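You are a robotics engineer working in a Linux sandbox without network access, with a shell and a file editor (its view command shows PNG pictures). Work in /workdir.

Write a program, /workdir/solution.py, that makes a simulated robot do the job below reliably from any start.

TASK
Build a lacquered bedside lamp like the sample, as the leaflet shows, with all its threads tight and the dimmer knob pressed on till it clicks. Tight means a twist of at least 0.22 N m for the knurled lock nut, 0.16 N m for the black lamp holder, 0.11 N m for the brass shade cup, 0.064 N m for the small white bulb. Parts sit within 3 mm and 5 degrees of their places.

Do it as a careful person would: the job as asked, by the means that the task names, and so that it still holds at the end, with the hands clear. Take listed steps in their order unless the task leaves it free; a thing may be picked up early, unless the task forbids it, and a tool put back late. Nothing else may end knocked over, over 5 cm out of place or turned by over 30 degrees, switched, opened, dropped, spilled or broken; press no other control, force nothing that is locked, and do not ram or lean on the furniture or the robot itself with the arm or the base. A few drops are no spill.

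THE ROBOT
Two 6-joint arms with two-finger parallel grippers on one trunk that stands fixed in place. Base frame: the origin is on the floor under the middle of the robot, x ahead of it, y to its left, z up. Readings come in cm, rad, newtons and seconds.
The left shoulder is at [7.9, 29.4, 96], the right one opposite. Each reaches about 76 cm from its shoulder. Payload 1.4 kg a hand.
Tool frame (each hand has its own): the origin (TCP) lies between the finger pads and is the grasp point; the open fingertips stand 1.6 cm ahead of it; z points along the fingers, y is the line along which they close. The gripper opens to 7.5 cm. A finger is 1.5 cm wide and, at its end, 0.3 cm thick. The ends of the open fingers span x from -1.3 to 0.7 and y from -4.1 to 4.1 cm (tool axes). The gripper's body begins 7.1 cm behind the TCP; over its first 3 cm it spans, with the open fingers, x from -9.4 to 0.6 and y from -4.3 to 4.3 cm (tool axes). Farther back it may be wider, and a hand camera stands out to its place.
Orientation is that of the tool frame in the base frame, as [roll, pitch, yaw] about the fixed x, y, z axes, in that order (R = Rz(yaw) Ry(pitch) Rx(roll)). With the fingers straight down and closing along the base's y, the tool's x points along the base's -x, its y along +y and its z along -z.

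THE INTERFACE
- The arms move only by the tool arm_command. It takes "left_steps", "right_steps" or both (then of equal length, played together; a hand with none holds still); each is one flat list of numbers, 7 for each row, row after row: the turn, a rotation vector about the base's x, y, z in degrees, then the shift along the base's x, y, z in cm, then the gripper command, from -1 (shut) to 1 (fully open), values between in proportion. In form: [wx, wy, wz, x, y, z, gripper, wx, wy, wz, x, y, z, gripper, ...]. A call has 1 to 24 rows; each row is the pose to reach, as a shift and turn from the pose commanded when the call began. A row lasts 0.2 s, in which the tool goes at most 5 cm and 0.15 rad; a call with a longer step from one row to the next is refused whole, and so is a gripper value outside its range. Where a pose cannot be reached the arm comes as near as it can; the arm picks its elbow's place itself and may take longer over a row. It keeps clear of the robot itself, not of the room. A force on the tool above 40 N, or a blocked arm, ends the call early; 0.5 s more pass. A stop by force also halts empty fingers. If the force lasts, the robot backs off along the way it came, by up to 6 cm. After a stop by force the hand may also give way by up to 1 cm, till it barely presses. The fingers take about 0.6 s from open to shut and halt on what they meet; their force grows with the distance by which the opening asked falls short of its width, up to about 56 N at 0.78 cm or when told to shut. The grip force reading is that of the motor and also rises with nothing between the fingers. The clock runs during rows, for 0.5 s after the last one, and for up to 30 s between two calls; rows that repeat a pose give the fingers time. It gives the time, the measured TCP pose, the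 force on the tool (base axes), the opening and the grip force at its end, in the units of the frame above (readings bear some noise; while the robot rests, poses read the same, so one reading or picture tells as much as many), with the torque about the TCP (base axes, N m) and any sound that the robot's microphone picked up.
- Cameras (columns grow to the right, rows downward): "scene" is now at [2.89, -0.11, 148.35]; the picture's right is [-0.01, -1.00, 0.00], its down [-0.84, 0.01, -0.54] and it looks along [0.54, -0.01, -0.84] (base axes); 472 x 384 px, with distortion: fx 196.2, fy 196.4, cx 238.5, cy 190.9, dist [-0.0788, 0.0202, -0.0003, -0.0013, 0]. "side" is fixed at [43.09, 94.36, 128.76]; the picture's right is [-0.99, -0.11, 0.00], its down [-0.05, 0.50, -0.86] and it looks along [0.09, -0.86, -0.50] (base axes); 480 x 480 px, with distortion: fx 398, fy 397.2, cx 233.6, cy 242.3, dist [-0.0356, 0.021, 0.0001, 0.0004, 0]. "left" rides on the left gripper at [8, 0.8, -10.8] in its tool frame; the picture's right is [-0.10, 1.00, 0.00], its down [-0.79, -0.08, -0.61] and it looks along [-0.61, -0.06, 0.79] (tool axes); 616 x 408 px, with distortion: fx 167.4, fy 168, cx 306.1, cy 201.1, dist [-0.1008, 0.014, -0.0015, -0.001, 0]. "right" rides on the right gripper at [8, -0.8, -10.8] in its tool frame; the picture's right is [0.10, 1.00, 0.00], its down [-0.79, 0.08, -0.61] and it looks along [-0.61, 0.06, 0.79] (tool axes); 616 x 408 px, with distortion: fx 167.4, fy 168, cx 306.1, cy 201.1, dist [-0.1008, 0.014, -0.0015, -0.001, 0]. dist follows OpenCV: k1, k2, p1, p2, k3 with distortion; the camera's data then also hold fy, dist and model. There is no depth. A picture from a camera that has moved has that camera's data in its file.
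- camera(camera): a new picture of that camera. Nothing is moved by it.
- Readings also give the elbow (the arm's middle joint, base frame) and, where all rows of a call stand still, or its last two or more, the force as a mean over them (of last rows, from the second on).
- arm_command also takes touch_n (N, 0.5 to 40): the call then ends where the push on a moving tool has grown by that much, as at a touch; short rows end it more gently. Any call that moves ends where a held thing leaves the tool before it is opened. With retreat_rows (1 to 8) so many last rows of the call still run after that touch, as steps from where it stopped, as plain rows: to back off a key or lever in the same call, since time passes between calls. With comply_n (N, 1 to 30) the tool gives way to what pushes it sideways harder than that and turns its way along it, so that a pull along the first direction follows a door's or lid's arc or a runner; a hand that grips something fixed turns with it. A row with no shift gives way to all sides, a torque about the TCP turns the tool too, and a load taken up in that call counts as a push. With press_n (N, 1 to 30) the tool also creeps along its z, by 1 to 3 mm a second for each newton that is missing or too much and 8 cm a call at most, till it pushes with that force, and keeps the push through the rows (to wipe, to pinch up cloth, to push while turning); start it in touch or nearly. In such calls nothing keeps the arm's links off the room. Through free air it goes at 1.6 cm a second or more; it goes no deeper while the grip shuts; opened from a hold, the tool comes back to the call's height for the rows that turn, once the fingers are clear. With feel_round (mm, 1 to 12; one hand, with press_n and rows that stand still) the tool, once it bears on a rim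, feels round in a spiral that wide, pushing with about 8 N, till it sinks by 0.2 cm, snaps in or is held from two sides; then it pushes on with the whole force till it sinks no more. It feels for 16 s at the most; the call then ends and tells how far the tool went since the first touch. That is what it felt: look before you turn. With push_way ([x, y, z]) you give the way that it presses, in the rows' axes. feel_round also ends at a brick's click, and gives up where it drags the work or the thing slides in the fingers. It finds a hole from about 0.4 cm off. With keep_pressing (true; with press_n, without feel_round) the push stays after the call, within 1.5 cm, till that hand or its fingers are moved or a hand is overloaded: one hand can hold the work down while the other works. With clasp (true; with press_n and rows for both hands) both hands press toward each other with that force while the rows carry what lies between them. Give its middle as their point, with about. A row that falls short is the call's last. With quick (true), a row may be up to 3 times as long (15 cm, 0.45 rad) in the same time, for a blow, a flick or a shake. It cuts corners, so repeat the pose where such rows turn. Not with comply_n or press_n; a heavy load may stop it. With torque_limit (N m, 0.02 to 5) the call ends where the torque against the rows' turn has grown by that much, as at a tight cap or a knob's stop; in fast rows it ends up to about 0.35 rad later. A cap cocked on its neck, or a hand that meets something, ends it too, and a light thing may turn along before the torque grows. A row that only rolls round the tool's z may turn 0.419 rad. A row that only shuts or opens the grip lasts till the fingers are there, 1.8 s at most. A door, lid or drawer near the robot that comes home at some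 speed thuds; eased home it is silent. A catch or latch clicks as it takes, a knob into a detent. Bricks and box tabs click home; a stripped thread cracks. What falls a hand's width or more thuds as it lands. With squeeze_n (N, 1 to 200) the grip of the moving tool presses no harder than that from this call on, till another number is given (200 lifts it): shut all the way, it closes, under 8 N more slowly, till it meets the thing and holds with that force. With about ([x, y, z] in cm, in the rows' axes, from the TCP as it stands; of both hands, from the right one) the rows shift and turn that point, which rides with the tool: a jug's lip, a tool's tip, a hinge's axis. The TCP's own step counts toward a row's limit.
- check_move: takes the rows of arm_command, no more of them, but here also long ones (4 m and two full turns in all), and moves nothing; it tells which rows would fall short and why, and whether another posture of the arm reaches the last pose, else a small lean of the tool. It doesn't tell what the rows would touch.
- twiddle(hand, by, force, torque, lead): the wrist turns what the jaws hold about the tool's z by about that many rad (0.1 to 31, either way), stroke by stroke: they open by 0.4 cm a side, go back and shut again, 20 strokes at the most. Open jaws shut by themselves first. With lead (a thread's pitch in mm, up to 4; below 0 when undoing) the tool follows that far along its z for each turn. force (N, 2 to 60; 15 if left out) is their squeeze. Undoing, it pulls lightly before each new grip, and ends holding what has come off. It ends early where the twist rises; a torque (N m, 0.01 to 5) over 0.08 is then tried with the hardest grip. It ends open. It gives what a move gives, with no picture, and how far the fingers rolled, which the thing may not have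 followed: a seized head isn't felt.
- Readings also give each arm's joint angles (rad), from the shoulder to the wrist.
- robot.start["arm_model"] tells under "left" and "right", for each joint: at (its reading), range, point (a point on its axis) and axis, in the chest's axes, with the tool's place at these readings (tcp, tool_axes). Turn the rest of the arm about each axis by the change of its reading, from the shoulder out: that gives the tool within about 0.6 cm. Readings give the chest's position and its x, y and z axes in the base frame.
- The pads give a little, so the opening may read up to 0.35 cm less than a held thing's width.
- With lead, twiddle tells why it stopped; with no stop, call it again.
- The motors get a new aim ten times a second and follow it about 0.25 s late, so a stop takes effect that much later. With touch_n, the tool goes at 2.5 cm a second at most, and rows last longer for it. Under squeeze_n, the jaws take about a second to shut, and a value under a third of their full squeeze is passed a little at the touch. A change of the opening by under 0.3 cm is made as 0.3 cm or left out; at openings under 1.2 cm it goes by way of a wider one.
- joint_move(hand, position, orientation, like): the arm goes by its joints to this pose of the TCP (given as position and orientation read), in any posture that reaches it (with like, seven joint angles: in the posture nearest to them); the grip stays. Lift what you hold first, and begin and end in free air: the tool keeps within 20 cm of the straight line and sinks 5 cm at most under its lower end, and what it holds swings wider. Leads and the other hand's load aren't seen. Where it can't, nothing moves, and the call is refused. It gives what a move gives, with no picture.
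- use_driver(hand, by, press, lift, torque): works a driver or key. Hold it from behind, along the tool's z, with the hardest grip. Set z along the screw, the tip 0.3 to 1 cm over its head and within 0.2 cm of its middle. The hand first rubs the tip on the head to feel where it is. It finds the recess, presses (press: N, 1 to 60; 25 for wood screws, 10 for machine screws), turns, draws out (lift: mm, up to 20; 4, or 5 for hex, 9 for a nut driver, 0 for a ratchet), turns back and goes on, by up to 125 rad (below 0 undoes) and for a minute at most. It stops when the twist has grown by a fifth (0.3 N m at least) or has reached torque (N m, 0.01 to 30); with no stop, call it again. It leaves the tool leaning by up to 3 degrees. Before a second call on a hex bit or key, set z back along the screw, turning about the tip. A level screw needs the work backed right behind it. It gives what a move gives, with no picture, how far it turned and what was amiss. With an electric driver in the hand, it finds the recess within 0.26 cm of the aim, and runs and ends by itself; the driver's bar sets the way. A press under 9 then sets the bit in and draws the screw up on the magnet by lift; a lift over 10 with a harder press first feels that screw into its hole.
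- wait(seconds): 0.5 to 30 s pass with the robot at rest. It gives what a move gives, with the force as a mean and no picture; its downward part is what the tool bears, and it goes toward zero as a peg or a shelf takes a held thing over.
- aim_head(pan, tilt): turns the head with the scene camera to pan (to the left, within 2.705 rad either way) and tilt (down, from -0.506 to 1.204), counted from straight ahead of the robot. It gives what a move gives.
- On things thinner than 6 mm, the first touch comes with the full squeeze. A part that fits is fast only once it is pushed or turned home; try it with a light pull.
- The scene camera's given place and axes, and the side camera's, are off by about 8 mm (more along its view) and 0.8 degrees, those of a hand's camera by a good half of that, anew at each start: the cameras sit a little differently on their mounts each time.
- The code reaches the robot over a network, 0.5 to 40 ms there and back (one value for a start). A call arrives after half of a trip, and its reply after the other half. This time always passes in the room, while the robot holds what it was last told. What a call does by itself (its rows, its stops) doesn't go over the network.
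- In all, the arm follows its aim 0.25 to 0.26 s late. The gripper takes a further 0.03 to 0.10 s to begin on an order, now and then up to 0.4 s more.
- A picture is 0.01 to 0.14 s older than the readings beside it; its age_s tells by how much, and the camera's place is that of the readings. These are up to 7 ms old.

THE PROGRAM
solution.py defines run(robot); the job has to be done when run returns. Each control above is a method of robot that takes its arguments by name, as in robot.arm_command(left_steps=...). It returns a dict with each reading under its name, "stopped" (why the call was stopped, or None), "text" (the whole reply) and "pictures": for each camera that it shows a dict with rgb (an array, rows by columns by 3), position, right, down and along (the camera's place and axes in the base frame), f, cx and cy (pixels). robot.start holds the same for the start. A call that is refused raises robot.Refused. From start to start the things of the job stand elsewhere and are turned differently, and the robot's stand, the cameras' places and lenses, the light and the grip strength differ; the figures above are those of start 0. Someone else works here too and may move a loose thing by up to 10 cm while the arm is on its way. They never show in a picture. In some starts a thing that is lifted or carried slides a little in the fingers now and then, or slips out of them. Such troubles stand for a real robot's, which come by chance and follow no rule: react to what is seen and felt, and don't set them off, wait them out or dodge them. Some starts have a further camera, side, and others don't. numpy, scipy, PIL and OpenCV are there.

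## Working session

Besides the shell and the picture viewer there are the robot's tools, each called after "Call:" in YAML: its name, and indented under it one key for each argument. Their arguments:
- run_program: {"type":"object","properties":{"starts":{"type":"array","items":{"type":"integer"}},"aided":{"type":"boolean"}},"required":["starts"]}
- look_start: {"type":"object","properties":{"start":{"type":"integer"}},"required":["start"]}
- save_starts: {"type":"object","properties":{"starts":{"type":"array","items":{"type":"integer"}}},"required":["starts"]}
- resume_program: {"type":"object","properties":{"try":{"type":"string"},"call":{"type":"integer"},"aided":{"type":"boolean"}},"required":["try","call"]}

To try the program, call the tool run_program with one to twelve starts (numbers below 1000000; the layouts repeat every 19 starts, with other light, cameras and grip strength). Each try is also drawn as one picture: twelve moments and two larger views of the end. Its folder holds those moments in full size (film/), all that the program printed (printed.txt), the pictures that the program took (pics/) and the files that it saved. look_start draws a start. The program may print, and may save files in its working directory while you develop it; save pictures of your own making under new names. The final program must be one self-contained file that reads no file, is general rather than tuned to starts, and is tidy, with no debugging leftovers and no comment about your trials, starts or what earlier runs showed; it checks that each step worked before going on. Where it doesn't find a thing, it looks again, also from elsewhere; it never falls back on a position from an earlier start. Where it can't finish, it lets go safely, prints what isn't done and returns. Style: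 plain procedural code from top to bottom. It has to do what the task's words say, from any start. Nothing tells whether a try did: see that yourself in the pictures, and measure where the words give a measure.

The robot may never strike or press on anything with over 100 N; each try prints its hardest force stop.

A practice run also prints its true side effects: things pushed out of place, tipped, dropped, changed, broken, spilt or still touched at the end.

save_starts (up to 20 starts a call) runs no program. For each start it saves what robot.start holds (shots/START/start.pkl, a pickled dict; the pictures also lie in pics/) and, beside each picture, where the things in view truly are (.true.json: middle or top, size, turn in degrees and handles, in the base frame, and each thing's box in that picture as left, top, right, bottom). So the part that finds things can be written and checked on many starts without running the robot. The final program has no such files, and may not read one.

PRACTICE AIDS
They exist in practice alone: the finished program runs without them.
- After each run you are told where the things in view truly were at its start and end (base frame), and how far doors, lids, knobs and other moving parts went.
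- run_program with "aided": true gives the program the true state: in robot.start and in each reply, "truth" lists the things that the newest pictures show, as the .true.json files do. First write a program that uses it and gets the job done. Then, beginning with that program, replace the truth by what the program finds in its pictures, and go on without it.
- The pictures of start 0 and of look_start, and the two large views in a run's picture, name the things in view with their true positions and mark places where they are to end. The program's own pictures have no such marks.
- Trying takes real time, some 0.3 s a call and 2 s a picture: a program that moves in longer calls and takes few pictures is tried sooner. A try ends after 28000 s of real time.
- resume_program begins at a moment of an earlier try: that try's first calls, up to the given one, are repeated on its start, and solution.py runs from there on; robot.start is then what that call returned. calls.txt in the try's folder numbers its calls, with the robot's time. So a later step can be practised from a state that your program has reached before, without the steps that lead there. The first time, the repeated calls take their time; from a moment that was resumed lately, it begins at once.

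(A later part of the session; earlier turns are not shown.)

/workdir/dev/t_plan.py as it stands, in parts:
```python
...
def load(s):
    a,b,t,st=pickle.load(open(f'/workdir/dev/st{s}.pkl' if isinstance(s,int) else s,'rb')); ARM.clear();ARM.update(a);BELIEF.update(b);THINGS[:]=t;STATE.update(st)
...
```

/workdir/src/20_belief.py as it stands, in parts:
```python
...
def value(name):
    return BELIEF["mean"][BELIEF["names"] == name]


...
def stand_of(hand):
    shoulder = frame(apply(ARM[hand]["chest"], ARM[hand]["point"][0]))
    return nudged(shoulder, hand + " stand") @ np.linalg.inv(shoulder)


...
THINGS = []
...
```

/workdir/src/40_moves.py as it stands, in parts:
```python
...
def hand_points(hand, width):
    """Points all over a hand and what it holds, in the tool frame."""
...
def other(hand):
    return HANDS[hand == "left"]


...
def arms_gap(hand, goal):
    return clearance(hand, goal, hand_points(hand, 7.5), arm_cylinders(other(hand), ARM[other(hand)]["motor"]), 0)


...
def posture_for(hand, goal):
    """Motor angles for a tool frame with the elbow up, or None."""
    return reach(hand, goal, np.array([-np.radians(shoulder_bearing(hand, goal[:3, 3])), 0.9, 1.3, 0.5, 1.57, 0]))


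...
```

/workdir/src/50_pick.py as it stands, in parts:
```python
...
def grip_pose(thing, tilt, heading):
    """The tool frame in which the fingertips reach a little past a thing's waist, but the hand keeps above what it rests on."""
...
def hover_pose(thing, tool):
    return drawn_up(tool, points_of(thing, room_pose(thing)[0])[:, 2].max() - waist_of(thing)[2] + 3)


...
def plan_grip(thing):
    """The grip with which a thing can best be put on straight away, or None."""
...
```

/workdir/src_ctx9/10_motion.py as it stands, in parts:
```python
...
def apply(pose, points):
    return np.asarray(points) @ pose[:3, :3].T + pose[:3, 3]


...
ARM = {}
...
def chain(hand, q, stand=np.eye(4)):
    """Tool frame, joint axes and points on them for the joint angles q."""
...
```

```bash
cd /workdir && cat src/60_build.py
```

```text
# ---------------------------------------------------------------- putting on

# For the parts that do not just slip over the rod: the height of the rim that they go over or into, and how deep they are then in.
RIMS = {"nut": (ROD_TOP, 0.35), "holder": (ROD_TOP, 0.25), "cup": (HOLDER_TOP, 0.35), "bulb": (HOLDER_TOP, 0.35),
        "shade": (21.4, 0.4), "crown": (28.2, 0.4), "knob": (3.15, 0.2)}
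# For the threaded parts: their turns and pitch, the twist that makes them tight, and the squeeze for tightening them.
THREADS = {"nut": (6, 0.15, 0.22, 45), "holder": (3, 0.15, 0.16, 45), "cup": (3, 0.2, 0.11, 22), "bulb": (3, 0.267, 0.064, 22)}


def rim_of(thing):
    """The middle of the rim that a thing goes over or into."""
    if thing["kind"] == "knob":
        return pin_top()
    if thing["kind"] == "crown":
        return apply(room_pose(first("shade"))[0], (RIMS["crown"][0] - first("shade")["level"]) * UP)
    return on_lamp(RIMS.get(thing["kind"], [ROD_TOP])[0])


def seat_of(thing):
    """The frame on the lamp's base in which a thing rests; a threaded one as far down as it has been turned."""
    turns, pitch = THREADS.get(thing["kind"], (0, 0))[:2]
    place = pose_of(first("pin"))[:2, 3] if thing["kind"] == "knob" else (0, 0)
    return frame([*place, thing["level"] + pitch * max(0, turns - thing.get("turned", 0) / 360)])


def put_on_lamp(thing):
    sigma = [0.08, 0.08, 0.1, 0.02, 0.02, 0] if thing["kind"] in ("shade", "crown") else [0.04, 0.04, 0.1, 0, 0, 0]
    put(thing, seat_of(thing), sigma, "base")


def is_seated(thing):
    if thing["on"] != "base":
        return False
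    error = np.linalg.inv(seat_of(thing)) @ pose_of(thing)
    return np.linalg.norm(error[:3, 3]) < 0.7 and error[2, 2] > np.cos(0.12)


def carry_over(hand, thing):
    """Carries the held thing to a little over where it goes on."""
    thing.update(carried=True, turned=0)
    above = approach_pose(hand, thing, pose_of(thing))
    if thing["kind"] == "knob":
        travel(hand, posture_for(hand, above @ frame([0, 0, -4])))
        glide(hand, above)
    else:
        travel(hand, posture_for(hand, above))


def line_up(hand, thing, offset):
    """Brings the held thing upright to just above its rim, by the pictures of both hands."""
    base = first("base")
    for _ in range(5):
        pose, goal = room_pose(thing)[0], rim_of(thing) + 0.7 * UP
        if np.linalg.norm(goal - pose[:3, 3]) > 0.9 or pose[2, 2] < np.cos(0.035):
            glide(hand, upright_pose(pose_of(thing), goal, hand_heading(hand)))
        watch(other(hand), rim_of(thing))
        relax(hand)
        loosen(thing["name"], [0.05, 0.03, 0.05, 0, 0.003, 0])
        loosen(base["name"], [0.03, 0.03, 0, 0, 0, 0])
        pictures = look(HANDS, [(thing, SLIDE), (base, SHIFT)])
        pose, goal = room_pose(thing)[0], rim_of(thing) + 0.7 * UP + offset
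        miss = np.linalg.norm((goal - pose[:3, 3])[:2])
        log("  over", *[p["match"].get(t["name"]) for p in pictures for t in (thing, base)], value(thing["name"]), on_lamp(0)[:2], miss, pose[:2, 2])  #D
        log("   absent", [shows_colour([p], thing["kind"], room_pose(base)[0] @ seat_of(thing)) for p in pictures], level=2)  #D
        if fit_of(pictures, base) < 0.3:
            raise Trouble("the lamp is not where it was")
        if pose[2, 2] < 0:
            raise Trouble(f"the {thing['kind']} is upside down")
        if pose[2, 2] > np.cos(0.045) and settle(hand, pose_of(thing)[:3, 3], goal, 0.05, 0.35) and miss < 0.4:
            return


def set_over(hand, thing):
    """Lines the held thing up and lowers it till its foot is well under the rim; tries round about if it is held up."""
    depth = RIMS.get(thing["kind"], (ROD_TOP, 0.33))[1]
    for attempt in range(9):
        line_up(hand, thing, 0.09 * np.sqrt(attempt) * level_way(137.5 * attempt))
        sink(hand, (room_pose(thing)[0][:3, 3] - rim_of(thing))[2] + depth + 0.5)
        for help_in in ("wiggle", "push", "wiggle", "push", None):
            sunk = rim_of(thing) - room_pose(thing)[0][:3, 3]
            log("  sunk", sunk, (ARM[hand]["command"] - ARM[hand]["motor"])[1] * 1000, probe(thing))  #D
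            if sunk[2] > depth * (1 - 0.05 * attempt) and np.hypot(*sunk[:2]) < 0.6:
                return
            if help_in == "wiggle":
                wiggle(hand)
            elif help_in == "push" and sunk[2] > 0.1:
                sink(hand, 0.8)
        sink(hand, -0.7 - sunk[2])
    raise Trouble(f"the {thing['kind']} does not go into its place")


def lower(hand, thing, height):
    """Takes the held thing down to a height on the lamp, if it is still above that, and sets it upright again."""
    foot = room_pose(thing)[0][:3, 3]
    foot[2] = min(foot[2], on_lamp(height)[2])
    glide(hand, upright_pose(pose_of(thing), foot, hand_heading(hand)), 0.35)


def bring_to_rest(hand, thing):
    """Lowers the held thing, with next to no force, till it rests on its seat."""
    height = seat_of(thing)[2, 3]
    if room_pose(thing)[0][2, 3] > on_lamp(height + 0.5)[2]:
        lower(hand, thing, height + 0.35)
    for _ in range(3):
        sink(hand, np.clip(room_pose(thing)[0][2, 3] - on_lamp(height - 0.4)[2], 0.3, 1.0))
        log("  rest", on_lamp(height) - room_pose(thing)[0][:3, 3], room_pose(thing)[0][:2, 2], (ARM[hand]["command"] - ARM[hand]["motor"])[1] * 1000, probe(thing))  #D
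        if room_pose(thing)[0][2, 3] < on_lamp(height + 0.12)[2]:
            return


def set_on(thing):
    """Sets a part into the rim under it, or slips it down the rod as far as the hand can go."""
    hand = fetch(thing)
    carry_over(hand, thing)
    set_over(hand, thing)
    if thing["kind"] in RIMS:
        bring_to_rest(hand, thing)
    else:
        tool = tool_now(hand)
        lower(hand, thing, max(thing["level"] + 0.15, ROD_TOP + 1.5 - 7.1 / max(-tool[2, 2], 0.6), ROD_TOP + 8.5 - body_height(tool)))
    set_jaws(hand, GRIPS[thing["kind"]][0] + 1.4)
    put_on_lamp(thing)
    back_off(hand)


def check_seated(thing):
    """Looks whether a part that has been let go on the lamp is there, and the shade or the crown whether it stands straight."""
    watch(other(STATE["busy"]), rim_of(thing))
    loosen(first("base")["name"], [0.05, 0.05, 0, 0, 0, 0])
    pictures = look(HANDS, [(thing, TOPPLE)] * (thing["kind"] in RIMS))
    shares = [shows_colour([picture], thing["kind"], room_pose(thing)[0]) for picture in pictures]
    log("  placed", thing["name"], [p["match"].get(thing["name"]) for p in pictures], shares, value(thing["name"]), on_lamp(0)[:2], true(thing["kind"].split()[-1]) if DEV.get("probe") else "")  #D
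    if max(shares) < 0.3:
        lose(thing)
        raise Trouble(f"the {thing['kind']} is not to be seen on the lamp")
    if not is_seated(thing):
        raise Trouble(f"the {thing['kind']} sits crooked")


# ---------------------------------------------------------------- threads

# Parts are turned by swinging the hand round the lamp, up to 54 degrees either way. It takes hold on their flats, 36 degrees apart.
SWING, FLAT = 54, 36


def ramp(angle, pace):
    """The angles, row by row, of a turn that starts and ends gently."""
    count = int(abs(angle) / pace) + 3
    speeds = np.minimum(np.minimum(np.arange(1, count + 1) / 2, np.arange(count, 0, -1) / 3), 1)
    return angle * np.cumsum(speeds) / speeds.sum()


def turning_pose(hand, thing, angle):
    """The tool frame for turning a thing on the lamp, at an angle from the shoulder's bearing."""
    return grip_pose(thing, 68, shoulder_bearing(hand, on_lamp(0)) + angle)


def stand_by(hand):
    """Brings a hand to where it sees the lamp's base and is out of the way of the other one's strokes."""
    for angle, tilt in ((75, 15), (68, 25), (60, 35), (50, 35)):
        heading = -angle * side_of(hand)
        goal = posture_for(hand, hand_pose(on_lamp(21) - 24 * level_way(heading), tilt, heading))
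        if is_clear(hand, goal, 1.0):
            break
    travel(hand, goal)
    relax(hand)
    look([hand])


def follow_lamp(hand):
    """Looks with a hand that stands by whether the lamp has shifted."""
    loosen(first("base")["name"], [0.1, 0.1, 0, 0, 0, 0])
    look([hand], [(first("base"), SHIFT)])


def swing_open(hand, thing, angles):
    """Takes the open hand round a thing on the lamp through those angles."""
    ARM[hand]["grip"] = grip_for(GRIPS[thing["kind"]][0] + 2)
    trace(hand, [frame(STATE["miss"]) @ turning_pose(hand, thing, angle) for angle in angles])


def swing_back(hand, thing, angle):
    """Swings the open hand to where a stroke begins, and learns by how much it misses that place."""
    now = hand_heading(hand) - shoulder_bearing(hand, on_lamp(0))
    swing_open(hand, thing, now + ramp(angle - now, 7.8))
    STATE["miss"] = np.clip(STATE["miss"] + 0.6 * (turning_pose(hand, thing, angle) - tool_now(hand))[:3, 3], -0.4, 0.4)
    follow_lamp(other(hand))
    log("    lamp", DEV["last"]["match"].get(first("base")["name"]), on_lamp(0)[:2], STATE["miss"], level=2)  #D


def turn_by(hand, start, angles):
    """Turns the shut hand clockwise from a frame, about the lamp's axis, which then lies just between the jaws."""
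    axis = apply(start, apply(np.linalg.inv(start), on_lamp(0) + (start[2, 3] - TABLE) * UP) * [1, 0, 1])
    trace(hand, [turn_about(axis, -np.radians(angle) * UP) @ start for angle in angles])


def note_turn(thing, angle):
    thing["turned"] += angle
    thing["anchor"] = seat_of(thing)


def twist_on_lamp(hand):
    """The torque about the lamp's axis that the arm's motors give, joint friction included."""
    reply = STATE["reply"]
    return reply[hand + "_wrist_torque"][2] + np.cross(tool_now(hand)[:3, 3] - on_lamp(0), reply[hand + "_force"])[2] / 100


def try_pull(hand, thing, held):
    """Pulls lightly at a thing on the lamp. If it has not taken its thread, it comes away and is then held in that frame."""
    height = tool_now(hand)[2, 3]
    sink(hand, -1.7)
    log("  pulled", tool_now(hand)[2, 3] - height, probe(thing))  #D
    if tool_now(hand)[2, 3] - height > 0.6:
        put(thing, held, [0.1, 0.05, 0.1, 0.005, 0.02, 0.005], hand)
        lift(hand, thing)
    else:
        relax(hand)


def start_thread(hand, thing):
    """Sets the held thing on its thread and gives it a first turn."""
    carry_over(hand, thing)
    set_over(hand, thing)
    bring_to_rest(hand, thing)
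    stand_by(other(hand))
    held = pose_of(thing)
    put_on_lamp(thing)
    note_turn(thing, FLAT)
    turn_by(hand, raised(tool_now(hand), -0.5), ramp(FLAT, 3))
    try_pull(hand, thing, held)


def take_again(thing):
    """Takes hold of a threaded thing that is on the lamp already and pulls at it. Gives the hand."""
    hand = min(HANDS, key=lambda each: abs(shoulder_bearing(each, on_lamp(0))) + whim(15))
    STATE["busy"], ARM[hand]["grip"] = hand, grip_for(GRIPS[thing["kind"]][0] + 2)
    stand_by(other(hand))
    travel(hand, posture_for(hand, turning_pose(hand, thing, 0) @ frame([0, 0, -6])))
    follow_lamp(hand)
    glide(hand, turning_pose(hand, thing, 0))
    settle(hand, np.zeros(3), turning_pose(hand, thing, 0)[:3, 3], 0.2, 0.15)
    take_hold(hand, thing, 25)
    try_pull(hand, thing, held_frame(thing, tool_now(hand)))
    return hand


def run_down(hand, thing):
    """Screws a thing down in long strokes, with a light grip, to a little short of its seat."""
    readings = []
    while (left := 360 * THREADS[thing["kind"]][0] - FLAT - thing["turned"]) > 10:
        begin = SWING - (SWING + thing["turned"]) % FLAT
        angle = min(left, begin + SWING)
        swing_back(hand, thing, begin)
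        take_hold(hand, thing, 12)
        note_turn(thing, angle)
        turn_by(hand, tool_now(hand), ramp(angle, 7.8))
        readings.append(twist_on_lamp(hand))
        log("   stroke", STATE["reply"]["t"], thing["turned"], on_lamp(0)[:2], ARM[hand]["width"], readings[-1], np.array(STATE["reply"][hand + "_force"]), probe(thing))  #D
        if readings[-1] > np.median(readings) + 0.15:
            return


def free_twist(hand, thing):
    """The twist that the arm's own friction takes as it turns by two flats, as a polynomial of the angle turned."""
    angles, readings = np.arange(8, 2 * FLAT + 1, 8), []
    swing_back(hand, thing, FLAT)
    for angle in angles:
        swing_open(hand, thing, [FLAT - angle + 4, FLAT - angle])
        readings.append(twist_on_lamp(hand))
    log("   free", np.array(readings))  #D
    return np.polyfit(angles, readings, 2)


def tighten(hand, thing):
    """Turns a thing on in small steps till the twist is amply enough, or has been enough over a long turn."""
    need, squeeze = THREADS[thing["kind"]][2:]
    friction, firm_turn = free_twist(hand, thing), 0
    for _ in range(10):
        swing_back(hand, thing, FLAT)
        take_hold(hand, thing, squeeze)
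        start, angle, readings = tool_now(hand), 0, [0]
        while angle < 2 * FLAT:
            step = 3 if readings[-1] > 0.05 or firm_turn or angle % 6 else 6
            turn_by(hand, start, [angle + step / 2, angle + step])
            note_turn(thing, step)
            angle += step
            readings.append(twist_on_lamp(hand) - np.polyval(friction, angle))
            firm_turn += step * (min(readings[-2:]) > need + 0.06)
            if min(readings[-2:]) > need + 0.12 or firm_turn > 15:
                log("   tight", thing["name"], thing["turned"], angle, firm_turn, np.array(readings[1:]), probe(thing), level=0)  #D
                return
        log("   window", thing["turned"], np.array(readings[1:]), probe(thing))  #D
    raise Trouble(f"the {thing['kind']} does not get tight")


def screw_on(thing):
    hand = take_again(thing) if thing["on"] == "base" else fetch(thing)
    for _ in range(4):
        if thing["on"] == hand:
            start_thread(hand, thing)
    if thing["on"] == hand:
        raise Trouble(f"the {thing['kind']} does not take its thread")
    STATE["miss"] = np.zeros(3)
    set_jaws(hand, GRIPS[thing["kind"]][0] + 2)
    glide(hand, turning_pose(hand, thing, hand_heading(hand) - shoulder_bearing(hand, on_lamp(0))))
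    run_down(hand, thing)
    tighten(hand, thing)
    note_turn(thing, 360)
    set_jaws(hand, GRIPS[thing["kind"]][0] + 2)
    back_off(hand)
    follow_lamp(other(hand))


# ---------------------------------------------------------------- the knob

STIFFNESS = np.array([80, 80, 80, 10, 10, 10])


def look_for_pin():
    """Finds the knob's pin on the base from several sides."""
    pictures, front = [], on_lamp(2.5, np.array([-4.7, 0, 0]))
    THINGS[:] = [thing for thing in THINGS if thing["kind"] != "pin"]
    forget_wobbles()
    for hand in HANDS:
        STATE["busy"], ARM[hand]["grip"] = hand, 1.0
        for back, rise, tilt, swing in np.array([(7, 7, 35, 0), (7, 3, 42, 15)]) + whim([1, 1, 3, 15]):
            heading = shoulder_bearing(hand, front) + swing * side_of(hand)
            goal = posture_for(hand, hand_pose(front - back * level_way(heading) + rise * UP, tilt, heading))
            if is_clear(hand, goal, 1.0):
                travel(hand, goal)
                pictures.append(photograph(hand))
    adjust(pictures)
    pose = find_pin(pictures)
    keep_pictures(pictures[-1:], pictures)  #D
    if pose is None:
        raise Trouble("the knob's pin is not to be seen")
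    THINGS.append(dict(name="pin", kind="pin", level=0))
    put(first("pin"), pose, [0.07, 0.07, 0.03, 0, 0, 0], "base")


def has_clicked():
    return "snap" in STATE["heard"] or "click" in STATE["heard"]


def press_home(hand):
    """Presses down with the fingertips, harder and harder, till something clicks."""
    start = ARM[hand]["motor"]
    tool, axes, points = chain(hand, start)
    push = 0.12 * level_way(hand_heading(hand)) - UP
    per_newton = np.cross(axes, apply(tool, [0.5, 0, 1.3]) - points) @ push / 100 / STIFFNESS
    with contextlib.suppress(Trouble):
        for force in range(4, 35, 3):
            send(hand, [start + share * per_newton for share in (force - 1.5, force, force)])
            log("   press", force, STATE["reply"][hand + "_force"], apply(tool_now(hand), [0.7, 0, 1.6]) - pin_top(), ARM[hand]["width"], STATE["heard"])  #D
            if has_clicked():
                break
        send(hand, [start + share * per_newton for share in np.linspace(force, 0, 5)])


def fit_knob(knob):
    """Sets the knob on its pin and presses it home."""
    if first("pin") is None or knob["anchor"] is None or off_axis(room_pose(knob)[0]) > 7:
        look_for_pin()
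    hand = fetch(knob)
    carry_over(hand, knob)
    STATE["heard"] = ""
    set_over(hand, knob)
    bring_to_rest(hand, knob)
    put_on_lamp(knob)
    for _ in range(3):
        take_hold(hand, knob, 55)
        press_home(hand)
        set_jaws(hand, GRIPS["knob"][0] + 1.4)
        if has_clicked():
            back_off(hand)
            return
        glide(hand, raised(grip_pose(knob, 50, hand_heading(hand)), 0.3))
    lose(knob)
    raise Trouble("the knob does not click")


# ---------------------------------------------------------------- the job

def free_hand(hand):
    """Sets down what a hand holds, or else opens it and takes it a little away."""
    thing = held_thing(hand)
    if thing:
        set_jaws(hand, 0)
        if grips(hand, thing):
            lift(hand, thing)
            set_down(hand, thing)
            return
        lose(thing)
    set_jaws(hand, max(ARM[hand]["width"] + 2, 4))
    with contextlib.suppress(Trouble):
        back_off(hand)


def recover(thing):
    """Frees the working hand and looks where everything is. A part that was lost on its way may have slid into its place."""
    with contextlib.suppress(Trouble):
        park(other(STATE["busy"]))
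    free_hand(STATE["busy"])
    survey()
    if thing.get("carried") and thing["on"] == "table" and (thing["anchor"] is None or off_axis(pose_of(thing)) < 1):
        put_on_lamp(thing)


def find_everything():
    """Looks over the table till all things are found, three times at most."""
    for retries in range(3):
        STATE["retries"] = retries
        reset_belief()
        survey()
        log("missing", [thing["kind"] for thing in THINGS if thing["anchor"] is None], level=0)  #D
        if all(thing["anchor"] is not None for thing in THINGS):
            return
    if first("base")["anchor"] is None:
        raise Trouble("the lamp's base is not to be seen")


def build_in(thing):
    """Puts a part on the lamp and checks it; tries again where something goes wrong."""
    for retries in range(8):
        STATE["retries"] = retries
        try:
            if retries:
                recover(thing)
            if thing["kind"] in THREADS:
                screw_on(thing)
            elif thing["kind"] == "knob":
                fit_knob(thing)
            else:
                if not is_seated(thing):
                    set_on(thing)
                check_seated(thing)
            return
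        except Trouble as trouble:
            print(f"Trouble with the {thing['kind']}: {trouble}")
            log("TROUBLE", thing["name"], STATE["reply"]["t"], trouble, level=2)  #D
    raise Trouble(f"the {thing['kind']} could not be put on")


def run(robot):
    set_up_arms(robot)
    done = 0
    try:
        find_everything()
        for thing in THINGS[:len(PARTS)]:
            build_in(thing)
            checkpoint(thing["name"])  #D
            done += 1
        print("The lamp is built.")
    except Trouble as trouble:
        print(f"Stopped: {trouble}. Not done: {', '.join(kind for kind, _ in PARTS[done:])}.")
        with contextlib.suppress(Trouble):
            free_hand(STATE["busy"])
    for hand in HANDS:
        with contextlib.suppress(Trouble):
            park(hand)
```

```bash
cd /workdir && cat dev/t_plan.py dev/off.py dev/m5.py dev/show.sh; nproc; free -g
```

```text
import sys; sys.path.insert(0,'/workdir/dev')
from off import *
import off
PIN=float(__import__('os').environ.get('PIN',165))
off.log=lambda *a,**k: None
def load(s):
    a,b,t,st=pickle.load(open(f'/workdir/dev/st{s}.pkl' if isinstance(s,int) else s,'rb')); ARM.clear();ARM.update(a);BELIEF.update(b);THINGS[:]=t;STATE.update(st)
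def desc(t,g): return f"{g[0][0]}{g[1]}/{wrapped(g[2]-shoulder_bearing(g[0],waist_of(t))):.0f}{'n' if g[3]<GRIPS[t['kind']][0]+1.5 else ''}"
def sim_fetch(t):
    out=''
    for _ in range(7):
        g=plan_grip(t)
        if g: return out+desc(t,g)+(f"({STATE['cost']:.1f})" if STATE['cost']>2.5 else ''),g
        g=plan_shift(t)
        try: sh,g=(t,g) if g else in_the_way(t)
        except Trouble as e: return out+f'NONE{waist_of(t)[:2].round()}',None
        out+=f"[SHIFT {sh['kind']} {desc(sh,g)} {waist_of(sh)[:2].round()}"
        held=held_frame(sh,grip_pose(sh,g[1],g[2])); tool=plan_setting(sh,g[0],held)
        if tool is None: return out+'NOSPOT',None
        pose=tool@held; out+=f"->{pose[:3,3].round(1)} z{pose[2,2]:.2f}]"
        if sh['kind']=='bulb': put(sh,lying_bulb(apply(pose,3.6*UP),np.radians(heading_of(-pose[:3,2]))),[0]*6)
        else: put(sh,frame([*pose[:2,3],TABLE]),[0]*6)
    return out+'LOOP',None
def strokes(t,hand):
    qs=[posture_for(hand,turning_pose(hand,t,a)) for a in (54,27,0,-27,-54)]
    if any(q is None for q in qs): return ' UNREACH'
    o=other(hand); heading=-75*side_of(o); g=posture_for(o,hand_pose(on_lamp(21)-24*level_way(heading),15,heading))
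    if g is None: return ' NOSTAND'
    gap=min(clearance(hand,q,hand_points(hand,7.5),arm_cylinders(o,g),0) for q in qs)
    c1=clearance(o,g,hand_points(o,7.5),obstacles())
    c2=min(clearance(hand,q,hand_points(hand,7.5),obstacles([u['name'] for u in THINGS if u['on']=='base']+[first('base')['name']])) for q in qs)
    el=min(q[2] for q in qs)
    return f" !gap{gap:.1f},{c1:.1f},{c2:.1f},el{el:.2f}" if min(gap,c1,c2)<3 or el<0.6 else ''
if __name__=='__main__':
  for s in sys.argv[1:]:
    load(int(s) if s.isdigit() else s); out=[]; t0=time.time(); slow=0
    for t in THINGS[:17]:
        k=t['kind']
        if k=='knob':
            THINGS.append(dict(name='pin',kind='pin',level=0)); put(first('pin'),frame(4.7*level_way(PIN)+2.5*UP),[0]*6,'base')
        if t['anchor'] is None: out.append(k+' MISSING'); continue
        t1=time.time(); d,g=sim_fetch(t); slow=max(slow,time.time()-t1)
        if k=='knob' and g:
            held=held_frame(t,grip_pose(t,g[1],g[2])); a=approach_pose(g[0],t,held)
            d+=' c%.1f'%clearance(g[0],posture_for(g[0],raised(a,-1.5)),np.vstack([spread(p,2) for p in BODY]),obstacles([t['name']]))
        t['turned']=0; put_on_lamp(t)
        if k in THREADS:
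            d+=''.join(h[0]+strokes(t,h) for h in HANDS if strokes(t,h)); t['turned']=9999; put_on_lamp(t)
        out.append(k[:4]+':'+d)
        if g: STATE['busy']=g[0]
    print(s,on_lamp(0)[:2].round(),*out,round(time.time()-t0),round(slow),flush=True)
"""offline harness: loads src/*.py, replays pictures of a logged run"""
import sys, glob, pickle, json, time
sys.path.insert(0,'/workdir/dev')
for f in sorted(glob.glob('/workdir/src/*.py')): exec(compile(open(f).read(),f,'exec'),globals())
from camlib import truth
from PIL import Image
np.set_printoptions(precision=3,suppress=True,linewidth=220)
class Fake:
    pass
def survey_pictures(s):
    L=pickle.load(open(glob.glob(f'/workdir/runs/00[89]_start{s}')[0]+'/log.pkl','rb'))
    r=Fake(); r.start=L['start']; ARM.clear(); THINGS.clear(); STATE.clear(); STATE['calibrated']=False
    set_up_arms(r); reset_belief(); pics=[]
    for name,kw,rep in L['log']:
        if name=='camera': pics.append(develop(rep['pictures'][kw['camera']],kw['camera']))
        else: read(rep)
    return pics
def tile(ims,cols,out='/workdir/v/m.png'):
    h=max(i.shape[0] for i in ims);w=max(i.shape[1] for i in ims)
    W=np.zeros((h*((len(ims)+cols-1)//cols),w*cols,3),np.uint8)
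    for k,i in enumerate(ims): W[k//cols*h:k//cols*h+i.shape[0],k%cols*w:k%cols*w+i.shape[1]]=i
    Image.fromarray(W).save(out)
COL=dict(red=(255,0,0),yellow=(255,255,0),green=(0,255,0),blue=(0,0,255),black=(255,0,255),white=(0,255,255))
def kind_of(n):
    for k in KINDS:
        if k in n and not (k=='shade' and 'amber' not in n): return k
def check(s):
    P=[];Q=[];bad=[]
    for T in truth(s):
        k=kind_of(T['name']);c=np.array(T['centre'][:2])
        cand=[apply(pose_of(t),[0,0,2.8*(k=='bulb')])[:2] for t in placed_things() if t['kind']==k]
        d=[np.linalg.norm(p-c) for p in cand]
        if not d or min(d)>3: bad.append(k);continue
        P.append(cand[np.argmin(d)]);Q.append(c)
    P=np.array(P);Q=np.array(Q);A=np.c_[np.tile(np.eye(2),(len(P),1)),((P-P.mean(0))[:,::-1]*[-1,1]).ravel(),(P-P.mean(0)).ravel()]
    x=np.linalg.lstsq(A,(Q-P).ravel(),rcond=None)[0];e=(Q-P).ravel()-A@x
    return bad+[t['kind'] for t in THINGS if t['anchor'] is None],x,np.abs(e).max().round(2),e.std().round(3)
def draw(p,scale=1):
    im=cv2.resize((p['colours']*190).clip(0,255).astype(np.uint8),None,fx=scale,fy=scale,interpolation=cv2.INTER_CUBIC)
    ls=[l for t in placed_things() for l in outlines(p,t['kind'],room_pose(t,p["tools"])[0])]
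    if p['camera'] in HANDS: ls+=[outline(p,apply(p['tools'][p['camera']][0],f)) for f in fingers(p[p['camera']]['width'])]
    for l in ls:
        if l:
            for u in l[1]: cv2.circle(im,tuple(((u+.5)*scale-.5).round().astype(int).tolist()),int(scale>2),(0,255,255),-1)
    return im[::-1,::-1] if p['camera'] in HANDS else im
def load_state(f):
    """loads pNNNN.pkl: returns pictures, restores the state"""
    pics,a,b,t,s=pickle.load(open(f,'rb'))
    ARM.clear();ARM.update(a);BELIEF.update(b);THINGS[:]=t;STATE.update(s)
    for p in pics: p['colours']=p['rgb'].astype(np.float32)/ARM.get(p['camera'],STATE)['white']
    return pics
def rect(p,P,half=2.5,n=300,marks=(),gain=190,grid=False):
    """upright view of the plane through P facing the camera; marks: list of 3D point arrays"""
    C=p['pose'][:3,3];d=P-C;D=np.linalg.norm(d);d=d/D
    r=np.cross(d,[0,0,1]);r/=np.linalg.norm(r);u=np.cross(d,r)
    g=np.linspace(-half,half,n);X,Y=np.meshgrid(g,g)
    uv=project(p,P+X[...,None]*r+Y[...,None]*u).astype(np.float32)
    im=(cv2.remap(p['colours'],uv[...,0],uv[...,1],cv2.INTER_CUBIC)*gain).clip(0,255).astype(np.uint8)
    for M in marks:
        M=np.atleast_2d(M);V=(M-C)*(D/((M-C)@d))[:,None]+C-P
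        for x,y in zip(V@r,V@u): cv2.circle(im,(int(round((x/half+1)*(n-1)/2)),int(round((y/half+1)*(n-1)/2))),1,(0,255,255),-1)
    return im
def marks_of(p,t):
    return [l[0] for l in outlines(p,t['kind'],room_pose(t,p['tools'])[0]) if l]
def log(*a,level=1): print(*a)
full_run = run
def run(robot):
    robot = wrap(robot); DEV['save'] = True; DEV['level'] = 0; DEV['probe'] = bool(robot.start.get('truth'))
    try: full_run(robot)
    finally:
        log('end', STATE['reply']['t'], 'real', round(time.time() - DEV['t0']), level=0); dump()
#!/bin/bash
# show.sh RUN [from] [to]
grep -v "settle\|via\|  watch\|\['stops so far: [0-9]*'\]$" /workdir/runs/$1/full.txt | awk -v a=${2:-0} -v b=${3:-99999} '$1>=a && $1<=b' | sed 's/np.float64//g; s/\(\.[0-9][0-9]\)[0-9]\{3,\}/\1/g' | cut -c1-${W:-200}
2
               total        used        free      shared  buff/cache   available
Mem:               3           0           2           0           0           3
Swap:              0           0           0
```

```bash
cd /workdir && sed -n '/^def survey/,$p' src/40_moves.py; sed -n 1,32p src/50_pick.py; cat dev/dbg.py; ls runs/027_start10 | head -50
```

```text
# ---------------------------------------------------------------- looking

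# Places of the left hand from which the table is looked over: x, y, z, tilt and heading.
VIEWS = [(36, 40, 97, 5, 5), (46, 36, 97, 20, -15), (46, 20, 98, 40, 15), (42, 9, 97, 20, -10), (33, 14, 97, 0, -45),
         (46, 28, 99, 45, -40), (22, 42, 99, 10, -15)]
# By how much a thing may have moved unseen: on the table, between the fingers, and as it was let go on the lamp.
SHIFT, SLIDE, TOPPLE = [1.0, 1.0, 0, 0, 0, 0], [0.4, 0, 0.4, 0, 0.15, 0], [0.3, 0.3, 0.3, 0.1, 0.1, 0]


def whim(size):
    """Nothing at the first try; later something by chance, so that a step is not tried twice in just the same way."""
    return np.multiply(size, STATE["chance"].uniform(-1, 1, np.shape(size))) * (STATE["retries"] > 0)


def photograph(camera):
    return develop(STATE["robot"].camera(camera=camera)["pictures"][camera], camera)


def look(cameras, suspects=(), spans=(4, 2.5, 1.5)):
    """Takes pictures and fits the belief to them. The suspects are things that may have moved, each with by how much."""
    forget_wobbles()
    pictures = [photograph(camera) for camera in cameras]
    before = dict(BELIEF)
    adjust(pictures, spans)
    for thing, sigma in suspects:
        pose = follow_up(pictures, thing, sigma)
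        if pose is not None:
            BELIEF.update(before)
            put(thing, pose, 0.3 * np.array(sigma), thing["on"])
            before = dict(BELIEF)


import pickle, time, glob, os
np.set_printoptions(precision=2, suppress=True, linewidth=220)
LOG = []
DEV = dict(calls=0, level=1, shots=0, t0=time.time(), full=open('full.txt', 'w'))
def log(*a, level=1):
    a = [tuple(round(float(y), 2) if isinstance(y, (float, np.floating)) else y for y in x) if isinstance(x, tuple) else round(float(x), 2) if isinstance(x, (float, np.floating)) else x for x in a]
    print(DEV['calls'], *a, file=DEV['full'], flush=True)
    if level <= DEV['level']: print(*a)
def wrap(robot):
    class W:
        start = robot.start
        Refused = robot.Refused
        def __getattr__(self, name):
            def f(**kw):
                r = getattr(robot, name)(**kw)
                DEV['calls'] += 1
                if r.get('truth'): DEV['truth'] = r['truth']
                LOG.append((DEV['calls'], name, kw, {k: v for k, v in r.items() if k not in ('pictures', 'text')}, {h: ARM[h]['command'] for h in ARM}))
                extra = [l for l in r['text'].split('\n') if l and not l.startswith(('left_', 'right_', 'chest', 'head', 't:', 'taken', 'stops so far', 'left joints', 'right joints'))]
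                if extra: log('   >>', DEV['calls'], name, extra)
                return r
            return f
    return W()
def overlay(p, scale=2):
    im = cv2.resize((p['colours']*190).clip(0,255).astype(np.uint8), None, fx=scale, fy=scale, interpolation=cv2.INTER_CUBIC)
    ls = [l for t in placed_things() for l in outlines(p, t['kind'], room_pose(t, p['tools'])[0])]
    if p['camera'] in HANDS: ls += [outline(p, apply(p['tools'][p['camera']][0], f)) for f in fingers(p[p['camera']]['width'])]
    for l in ls:
        if l:
            for u in l[1]: cv2.circle(im, tuple(((u+.5)*scale-.5).round().astype(int).tolist()), int(scale>2), (0,255,255), -1)
    return im[::-1, ::-1] if p['camera'] in HANDS else im
def keep_pictures(shown, pictures=None):
    pictures = pictures or shown; DEV["last"] = shown[-1]
    for p in shown:
        cv2.imwrite(f"o{DEV['calls']:04d}{p['camera'][0]}.jpg", overlay(p)[:, :, ::-1], [cv2.IMWRITE_JPEG_QUALITY, 90])
    if DEV.get('save'):
        pickle.dump(([{k: v for k, v in p.items() if k not in ('colours', 'known', 'gaps')} for p in pictures], ARM, BELIEF, THINGS, {k: v for k, v in STATE.items() if k not in ('robot', 'sites', 'first pictures', 'fits')}), open(f"p{DEV['calls']:04d}.pkl", 'wb'))
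def checkpoint(tag):
    log('== checkpoint', tag, 'call', DEV['calls'], 't', STATE['reply']['t'], 'real', round(time.time() - DEV['t0']))
    pickle.dump((ARM, BELIEF, THINGS, {k: v for k, v in STATE.items() if k not in ('robot', 'sites', 'first pictures', 'fits')}), open(f"ck{DEV['calls']}.pkl", 'wb'))
def restore(robot, run, call):
    a, b, t, s = pickle.load(open(f'/workdir/runs/{run}/ck{call}.pkl', 'rb'))
    ARM.update(a); BELIEF.update(b); THINGS[:] = t; STATE.update(s); STATE['robot'] = robot; DEV['calls'] = call
def dump():
    pickle.dump(LOG, open('log.pkl', 'wb'))
def true(word):
    T = DEV.get('truth') or []
    T = T['things'] if isinstance(T, dict) else T
    return [{k: v for k, v in t.items() if k not in ('name', 'box', 'size')} for t in T if word in t['name']]
HALF={'nut':0.43,'holder':1.7,'cup':0.7,'bulb':2.8,'shade':3.9,'crown':1.05,'knob':0.55}
def probe(thing):
    if not DEV.get('probe') or thing['kind'] not in RIMS: return ''
    STATE['robot'].camera(camera='scene')
    return [(t['centre'], t['yaw'], t['tilt']) for t in true('amber' if thing['kind']=='shade' else thing['kind'].split()[-1])]
calls.txt
ck59.pkl
ck90.pkl
film
film.png
full.txt
log.pkl
o0029s.jpg
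o0032r.jpg
o0034r.jpg
o0042r.jpg
o0048l.jpg
o0048r.jpg
o0059l.jpg
o0059r.jpg
o0062l.jpg
o0064l.jpg
o0070l.jpg
o0079l.jpg
o0079r.jpg
o0090l.jpg
o0090r.jpg
o0123s.jpg
o0154s.jpg
o0186s.jpg
o0218s.jpg
o0250s.jpg
o0280s.jpg
o0313s.jpg
p0029.pkl
p0032.pkl
p0034.pkl
p0042.pkl
p0048.pkl
p0059.pkl
p0062.pkl
p0064.pkl
p0070.pkl
p0079.pkl
p0090.pkl
p0123.pkl
p0154.pkl
p0186.pkl
p0218.pkl
p0250.pkl
p0280.pkl
p0313.pkl
pics
printed.txt
solution.py
```

```bash
cd /workdir && W=220 dev/show.sh 027_start10 | head -60; echo; grep -n -B6 "no clear way" runs/027_start7/full.txt | grep -v settle | cut -c1-220 | head -40
```

```text
29 missing []
29   pick cone 0 right 42 0.0 7.4 0.0 [50.22 16.93 74.  ] [-0.  0.  1.]
32     follow cone 0 0.6 0.6 [-0. -0.  1.  0.  0.  0.]
32   hover (0.86, 36) 0.6 0.0 [-0.01  0.04] 0.95
34     follow cone 0 0.58 0.58 [ 0.    0.    1.   -0.04 -0.03  0.  ]
34   low (0.7, 36) [0.1  0.05]
40   gripped 5.46 33.4 [1.02 0.   1.64] [-0.68  0.   -0.73]
42   lifted (0.68, 29) 5.46 [-0.08 -0.   -0.03  0.   -0.   -0.  ]
48     follow cone 0 0.43 0.44 [-0.01  0.    1.    0.02 -0.    0.01]
48     follow base 17 0.63 0.63 [0.   0.   1.   0.01 0.02 0.  ]
48   over (0.48, 25) (0.81, 34) (0.59, 26) (0.82, 15) [-0.14 -0.01 -0.02  0.   -0.   -0.  ] [48.83  0.5 ] 0.24 [0.02 0.01]
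48    absent [(0.20), (0.05)]
53   sunk [0.05 0.01 0.85] 21.81 
56    >> 56 arm_command ['heard: thud']
59   placed cone 0 [None, None] [(0.89), (1.0)] [0. 0. 0. 0. 0. 0.] [48.83  0.5 ] [{'centre': [50.0, 0.0, 77.4], 'yaw': -76.0, 'tilt': 0, 'foot_top_z': [76.5, 78.3]}]
59 == checkpoint cone 0 call 59 t 125.7 real 238
59   pick disc 1 left 42 48.0 6.5 1.5 [32.51 34.46 74.  ] [ 0. -0.  1.]
62     follow disc 1 0.5 0.5 [-0.  0.  1.  0.  0. -0.]
62   hover (0.7, 36) 0.5 0.0 [ 0.02 -0.02] 0.95
64     follow disc 1 0.47 0.47 [-0.    0.    1.   -0.01 -0.02  0.  ]
64   low (0.65, 36) [ 0.02 -0.03]
68   gripped 4.62 33.4 [0.93 0.   1.7 ] [-0.68  0.   -0.74]
70   lifted (0.7, 28) 4.62 [ 0.    0.   -0.01 -0.   -0.    0.  ]
79     follow disc 1 0.42 0.43 [-0.02  0.    1.   -0.05 -0.   -0.  ]
79     follow base 17 0.67 0.67 [ 0.   -0.    1.    0.   -0.01 -0.  ]
79   over (0.4, 25) (0.75, 16) (0.48, 28) (0.91, 35) [ 0.08  0.02 -0.05 -0.   -0.    0.  ] [48.84  0.5 ] 0.25 [0. 0.]
79    absent [(0.0), (0.0)]
84   sunk [ 0.07 -0.06  0.79] 18.41 
90   placed disc 1 [None, None] [(0.625), (1.0)] [0. 0. 0. 0. 0. 0.] [48.82  0.49] [{'centre': [50.0, 0.1, 78.7], 'yaw': -103.0, 'tilt': 0, 'foot_top_z': [78.3, 79.2]}, {'centre': [39.1, 23.1, 74.4], 'yaw': 75.0, 'tilt':
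90 == checkpoint disc 1 call 90 t 175.6 real 286
90   pick green bead 2 left 42 0.0 5.8 0.0 [33.94 45.33 74.  ] [0. 0. 1.]
91 TROUBLE green bead 2 180.0 the left arm finds no clear way
123   pick green bead 2 left 42 -0.0 5.8 0.16 [33.9  45.35 74.  ] [0. 0. 1.]
123 TROUBLE green bead 2 234.8 the left arm finds no clear way
154   pick green bead 2 left 42 -0.0 5.8 0.28 [33.84 45.31 74.  ] [0. 0. 1.]
154 TROUBLE green bead 2 289.7 the left arm finds no clear way
186   pick green bead 2 left 42 -0.0 5.8 0.45 [33.86 45.33 74.  ] [0. 0. 1.]
186 TROUBLE green bead 2 348.0 the left arm finds no clear way
218   pick green bead 2 left 42 0.0 5.8 0.67 [33.87 45.35 74.  ] [0. 0. 1.]
218 TROUBLE green bead 2 404.4 the left arm finds no clear way
250   pick green bead 2 left 42 -0.0 5.8 0.26 [33.87 45.34 74.  ] [0. 0. 1.]
250 TROUBLE green bead 2 461.1 the left arm finds no clear way
280   pick green bead 2 left 42 -0.0 5.8 0.41 [33.86 45.34 74.  ] [ 0. -0.  1.]
280 TROUBLE green bead 2 514.4 the left arm finds no clear way
313   pick green bead 2 left 42 -0.0 5.8 -0.15 [33.88 45.35 74.  ] [ 0. -0.  1.]
313 TROUBLE green bead 2 574.1 the left arm finds no clear way
317 end 586.0 real 587

703-1077     follow base 17 0.62 0.61 [ 0.    0.    1.    0.   -0.01 -0.  ]
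704-1077     lamp (0.92, 30) [48.86  4.34] [ 0.16 -0.06  0.12]
705-1091    tight bulb 13 1089 45 3 [-0.05 -0.    0.03  0.07  0.11  0.08  0.13  0.09  0.12  0.31  0.33] [([49.9, 4.8, 97.6], -166.0, 0)]
706-1095     follow base 17 0.61 0.61 [ 0.  0.  1.  0. -0. -0.]
707-1095 == checkpoint bulb 13 call 1095 t 1802.8 real 4770
708-1095   pick shade 14 right 52 -0.0 6.7 0.0 [ 34.27 -14.93  74.  ] [-0. -0.  1.]
709:1096 TROUBLE shade 14 1807.0 the right arm finds no clear way
710-1107     via [42.45 13.75 98.93]
711-1128   pick shade 14 right 52 -0.0 6.7 0.14 [ 34.25 -15.    74.  ] [-0. -0.  1.]
712:1128 TROUBLE shade 14 1865.1 the right arm finds no clear way
713-1157   pick shade 14 right 52 -0.0 6.7 0.48 [ 34.24 -15.    74.  ] [-0. -0.  1.]
714:1157 TROUBLE shade 14 1913.4 the right arm finds no clear way
715-1168     via [42.74 14.79 98.91]
716-1189   pick shade 14 right 52 -0.0 6.7 0.35 [ 34.27 -14.96  74.  ] [-0. -0.  1.]
717:1189 TROUBLE shade 14 1966.4 the right arm finds no clear way
718-1217   pick shade 14 right 52 -0.0 6.7 -0.79 [ 34.22 -15.05  74.  ] [-0. -0.  1.]
719:1217 TROUBLE shade 14 2013.5 the right arm finds no clear way
720-1226     via [42.53 11.68 97.64]
721-1247   pick shade 14 right 52 -0.0 6.7 -0.59 [ 34.25 -15.04  74.  ] [-0. -0.  1.]
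722:1247 TROUBLE shade 14 2063.1 the right arm finds no clear way
723-1256     via [41.66 15.59 97.91]
724-1277   pick shade 14 right 52 -0.0 6.7 -0.43 [ 34.25 -15.03  74.  ] [-0. -0.  1.]
725:1277 TROUBLE shade 14 2112.7 the right arm finds no clear way
726-1308   pick shade 14 right 52 -0.0 6.7 -0.13 [ 34.25 -15.05  74.  ] [-0. -0.  1.]
727:1308 TROUBLE shade 14 2163.8 the right arm finds no clear way
```

```bash
cd /workdir && cat > dev/t_way.py <<'EOF'
import sys; sys.path.insert(0,'/workdir/dev')
from t_plan import *
for f,k in (('027_start10/ck90.pkl',2),('027_start7/ck1095.pkl',14)):
    load('/workdir/runs/'+f)
    t=THINGS[k]; g=plan_grip(t); hand=g[0]
    tool=grip_pose(t,g[1],g[2]); hov=hover_pose(t,tool)
    for name,T in (('low',tool),('hover',hov)):
        q=posture_for(hand,T)
        pts=hand_points(hand,7.5)
        tl,_,joints=chain(hand,q+value(hand+' offset'),stand_of(hand))
        P=apply(tl,pts); off_=P-joints[0]
        fs=np.maximum(np.hypot(*off_.T[:2])-15,off_[:,2]-5); ft=(P[:,::2]-[17.5,88]).max(1)
        print(f,name,g,q,'gap',arms_gap(hand,q),'shoulder',fs.min(),P[fs.argmin()],'trunk',ft.min(),P[ft.argmin()],'j0',joints[0], 'other', ARM[other(hand)]['motor'])
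EOF
python3 dev/t_way.py; sed -n '/^def survey/,$p' src/40_moves.py | tail -50;  sed -n 1,32p src/50_pick.py
```

```text
027_start10/ck90.pkl low ('left', 42, np.float64(28.73893811675142), np.float64(5.80000000000014)) [-0.479  0.347  2.713 -0.694  1.583 -0.028] gap 1.2358944754578758 shoulder 1.2358944754578758 [19.727 38.411 78.29 ] trunk 1.489602373455142 [18.99  39.755 78.29 ] j0 [ 5.693 30.247 91.662] other [ 0.44   0.162  1.886  0.446  1.294 -0.305]
027_start10/ck90.pkl hover ('left', 42, np.float64(28.73893811675142), np.float64(5.80000000000014)) [-0.478  0.114  2.712 -0.46   1.584 -0.028] gap 0.5793540627990836 shoulder 0.5793540627990836 [19.151 38.095 82.159] trunk 0.9137726266889707 [18.414 39.439 82.159] j0 [ 5.693 30.247 91.662] other [ 0.44   0.162  1.886  0.446  1.294 -0.305]
027_start7/ck1095.pkl low ('right', 52, np.float64(28.056421330528227), np.float64(6.7000000001066224)) [ 0.504  0.259  2.822 -0.855  1.608  0.066] gap 1.449965379024242 shoulder 1.5940672963185918 [ 20.393 -23.195  80.784] trunk 1.449965379024242 [ 18.95  -20.489  80.784] j0 [  5.442 -30.395  91.422] other [ 0.054  0.379  1.475  1.21   1.332 -1.266]
027_start7/ck1095.pkl hover ('right', 52, np.float64(28.056421330528227), np.float64(6.7000000001066224)) [ 0.5   -0.197  2.779 -0.353  1.605  0.064] gap 0.1797970274208609 shoulder 0.1797970274208609 [ 19.144 -23.862  87.53 ] trunk 0.20137068258663504 [ 17.701 -21.156  87.53 ] j0 [  5.442 -30.395  91.422] other [ 0.054  0.379  1.475  1.21   1.332 -1.266]


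# ---------------------------------------------------------------- looking

# Places of the left hand from which the table is looked over: x, y, z, tilt and heading.
VIEWS = [(36, 40, 97, 5, 5), (46, 36, 97, 20, -15), (46, 20, 98, 40, 15), (42, 9, 97, 20, -10), (33, 14, 97, 0, -45),
         (46, 28, 99, 45, -40), (22, 42, 99, 10, -15)]
# By how much a thing may have moved unseen: on the table, between the fingers, and as it was let go on the lamp.
SHIFT, SLIDE, TOPPLE = [1.0, 1.0, 0, 0, 0, 0], [0.4, 0, 0.4, 0, 0.15, 0], [0.3, 0.3, 0.3, 0.1, 0.1, 0]


def whim(size):
    """Nothing at the first try; later something by chance, so that a step is not tried twice in just the same way."""
    return np.multiply(size, STATE["chance"].uniform(-1, 1, np.shape(size))) * (STATE["retries"] > 0)


def photograph(camera):
    return develop(STATE["robot"].camera(camera=camera)["pictures"][camera], camera)


def look(cameras, suspects=(), spans=(4, 2.5, 1.5)):
    """Takes pictures and fits the belief to them. The suspects are things that may have moved, each with by how much."""
    forget_wobbles()
    pictures = [photograph(camera) for camera in cameras]
    before = dict(BELIEF)
    adjust(pictures, spans)
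    for thing, sigma in suspects:
        pose = follow_up(pictures, thing, sigma)
        if pose is not None:
            BELIEF.update(before)
            put(thing, pose, 0.3 * np.array(sigma), thing["on"])
            before = dict(BELIEF)
```

```bash
cd /workdir && grep -n "checkpoint\|TROUBLE" runs/027_start3/full.txt | cut -c1-160; cat runs/027_start3/printed.txt | tail -30
```

```text
25:56 == checkpoint cone 0 call 56 t 125.6 real 233
48:83 == checkpoint disc 1 call 83 t 168.6 real 276
74:112 == checkpoint green bead 2 call 112 t 212.6 real 322
100:137 == checkpoint spacer 3 call 137 t 247.4 real 360
127:165 == checkpoint vase 4 call 165 t 286.9 real 406
158:199 == checkpoint spacer 5 call 199 t 341.2 real 465
192:233 == checkpoint red bead 6 call 233 t 391.8 real 523
221:261 == checkpoint disc 7 call 261 t 430.6 real 565
250:291 == checkpoint blue bead 8 call 291 t 471.9 real 614
281:324 == checkpoint neck 9 call 324 t 523.5 real 682
283:325 TROUBLE nut 10 528.7 the right arm finds no clear way
383:574 == checkpoint nut 10 call 574 t 964.7 real 2134
448:705 == checkpoint holder 11 call 705 t 1182.2 real 2799
450:706 TROUBLE cup 12 1186.6 the right arm finds no clear way
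520:888 == checkpoint cup 12 call 888 t 1486.9 real 3591
1107:1497 TROUBLE bulb 13 2304.9 the bulb does not go into its place
1111:1505 TROUBLE bulb 13 2322.0 stopped in row 13 (right hand): the arm was blocked; the commanded pose is now the measured one
1114:1511 TROUBLE bulb 13 2331.9 stopped in row 16 (right hand): the arm was blocked; the commanded pose is now the measured one
1117:1516 TROUBLE bulb 13 2340.6 stopped in row 15 (right hand): the arm was blocked; the commanded pose is now the measured one
1120:1521 TROUBLE bulb 13 2348.9 stopped in row 14 (right hand): the arm was blocked; the commanded pose is now the measured one
1123:1527 TROUBLE bulb 13 2357.4 stopped in row 14 (right hand): the arm was blocked; the commanded pose is now the measured one
1126:1533 TROUBLE bulb 13 2366.0 stopped in row 15 (right hand): the arm was blocked; the commanded pose is now the measured one
1129:1538 TROUBLE bulb 13 2373.7 stopped in row 14 (right hand): the arm was blocked; the commanded pose is now the measured one
missing []
Trouble with the nut: the right arm finds no clear way
   tight nut 10 2232 36 12 [0.2  0.16 0.19 0.23 0.25 0.26 0.31 0.3  0.3  0.43 0.35] [([50.1, -0.4, 92.1], -142.0, 0)]
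   tight holder 11 1107 63 9 [ 0.   -0.    0.02  0.02  0.02  0.03  0.06  0.06  0.14  0.17  0.24  0.28  0.29  0.33] [([50.2, -2.1, 94.5], -172.0, 0)]
Trouble with the cup: the right arm finds no clear way
   tight cup 12 1161 45 15 [-0.01  0.1   0.15  0.12 -0.08  0.06  0.13  0.19  0.2   0.21  0.22  0.34  0.38] [([50.3, -2.5, 94.7], 60.0, 0)]
Trouble with the bulb: the bulb does not go into its place
Trouble with the bulb: stopped in row 13 (right hand): the arm was blocked; the commanded pose is now the measured one
Trouble with the bulb: stopped in row 16 (right hand): the arm was blocked; the commanded pose is now the measured one
Trouble with the bulb: stopped in row 15 (right hand): the arm was blocked; the commanded pose is now the measured one
Trouble with the bulb: stopped in row 14 (right hand): the arm was blocked; the commanded pose is now the measured one
Trouble with the bulb: stopped in row 14 (right hand): the arm was blocked; the commanded pose is now the measured one
Trouble with the bulb: stopped in row 15 (right hand): the arm was blocked; the commanded pose is now the measured one
Trouble with the bulb: stopped in row 14 (right hand): the arm was blocked; the commanded pose is now the measured one
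Stopped: the bulb could not be put on. Not done: bulb, shade, crown, knob.
end 2386.6 real 7406
```

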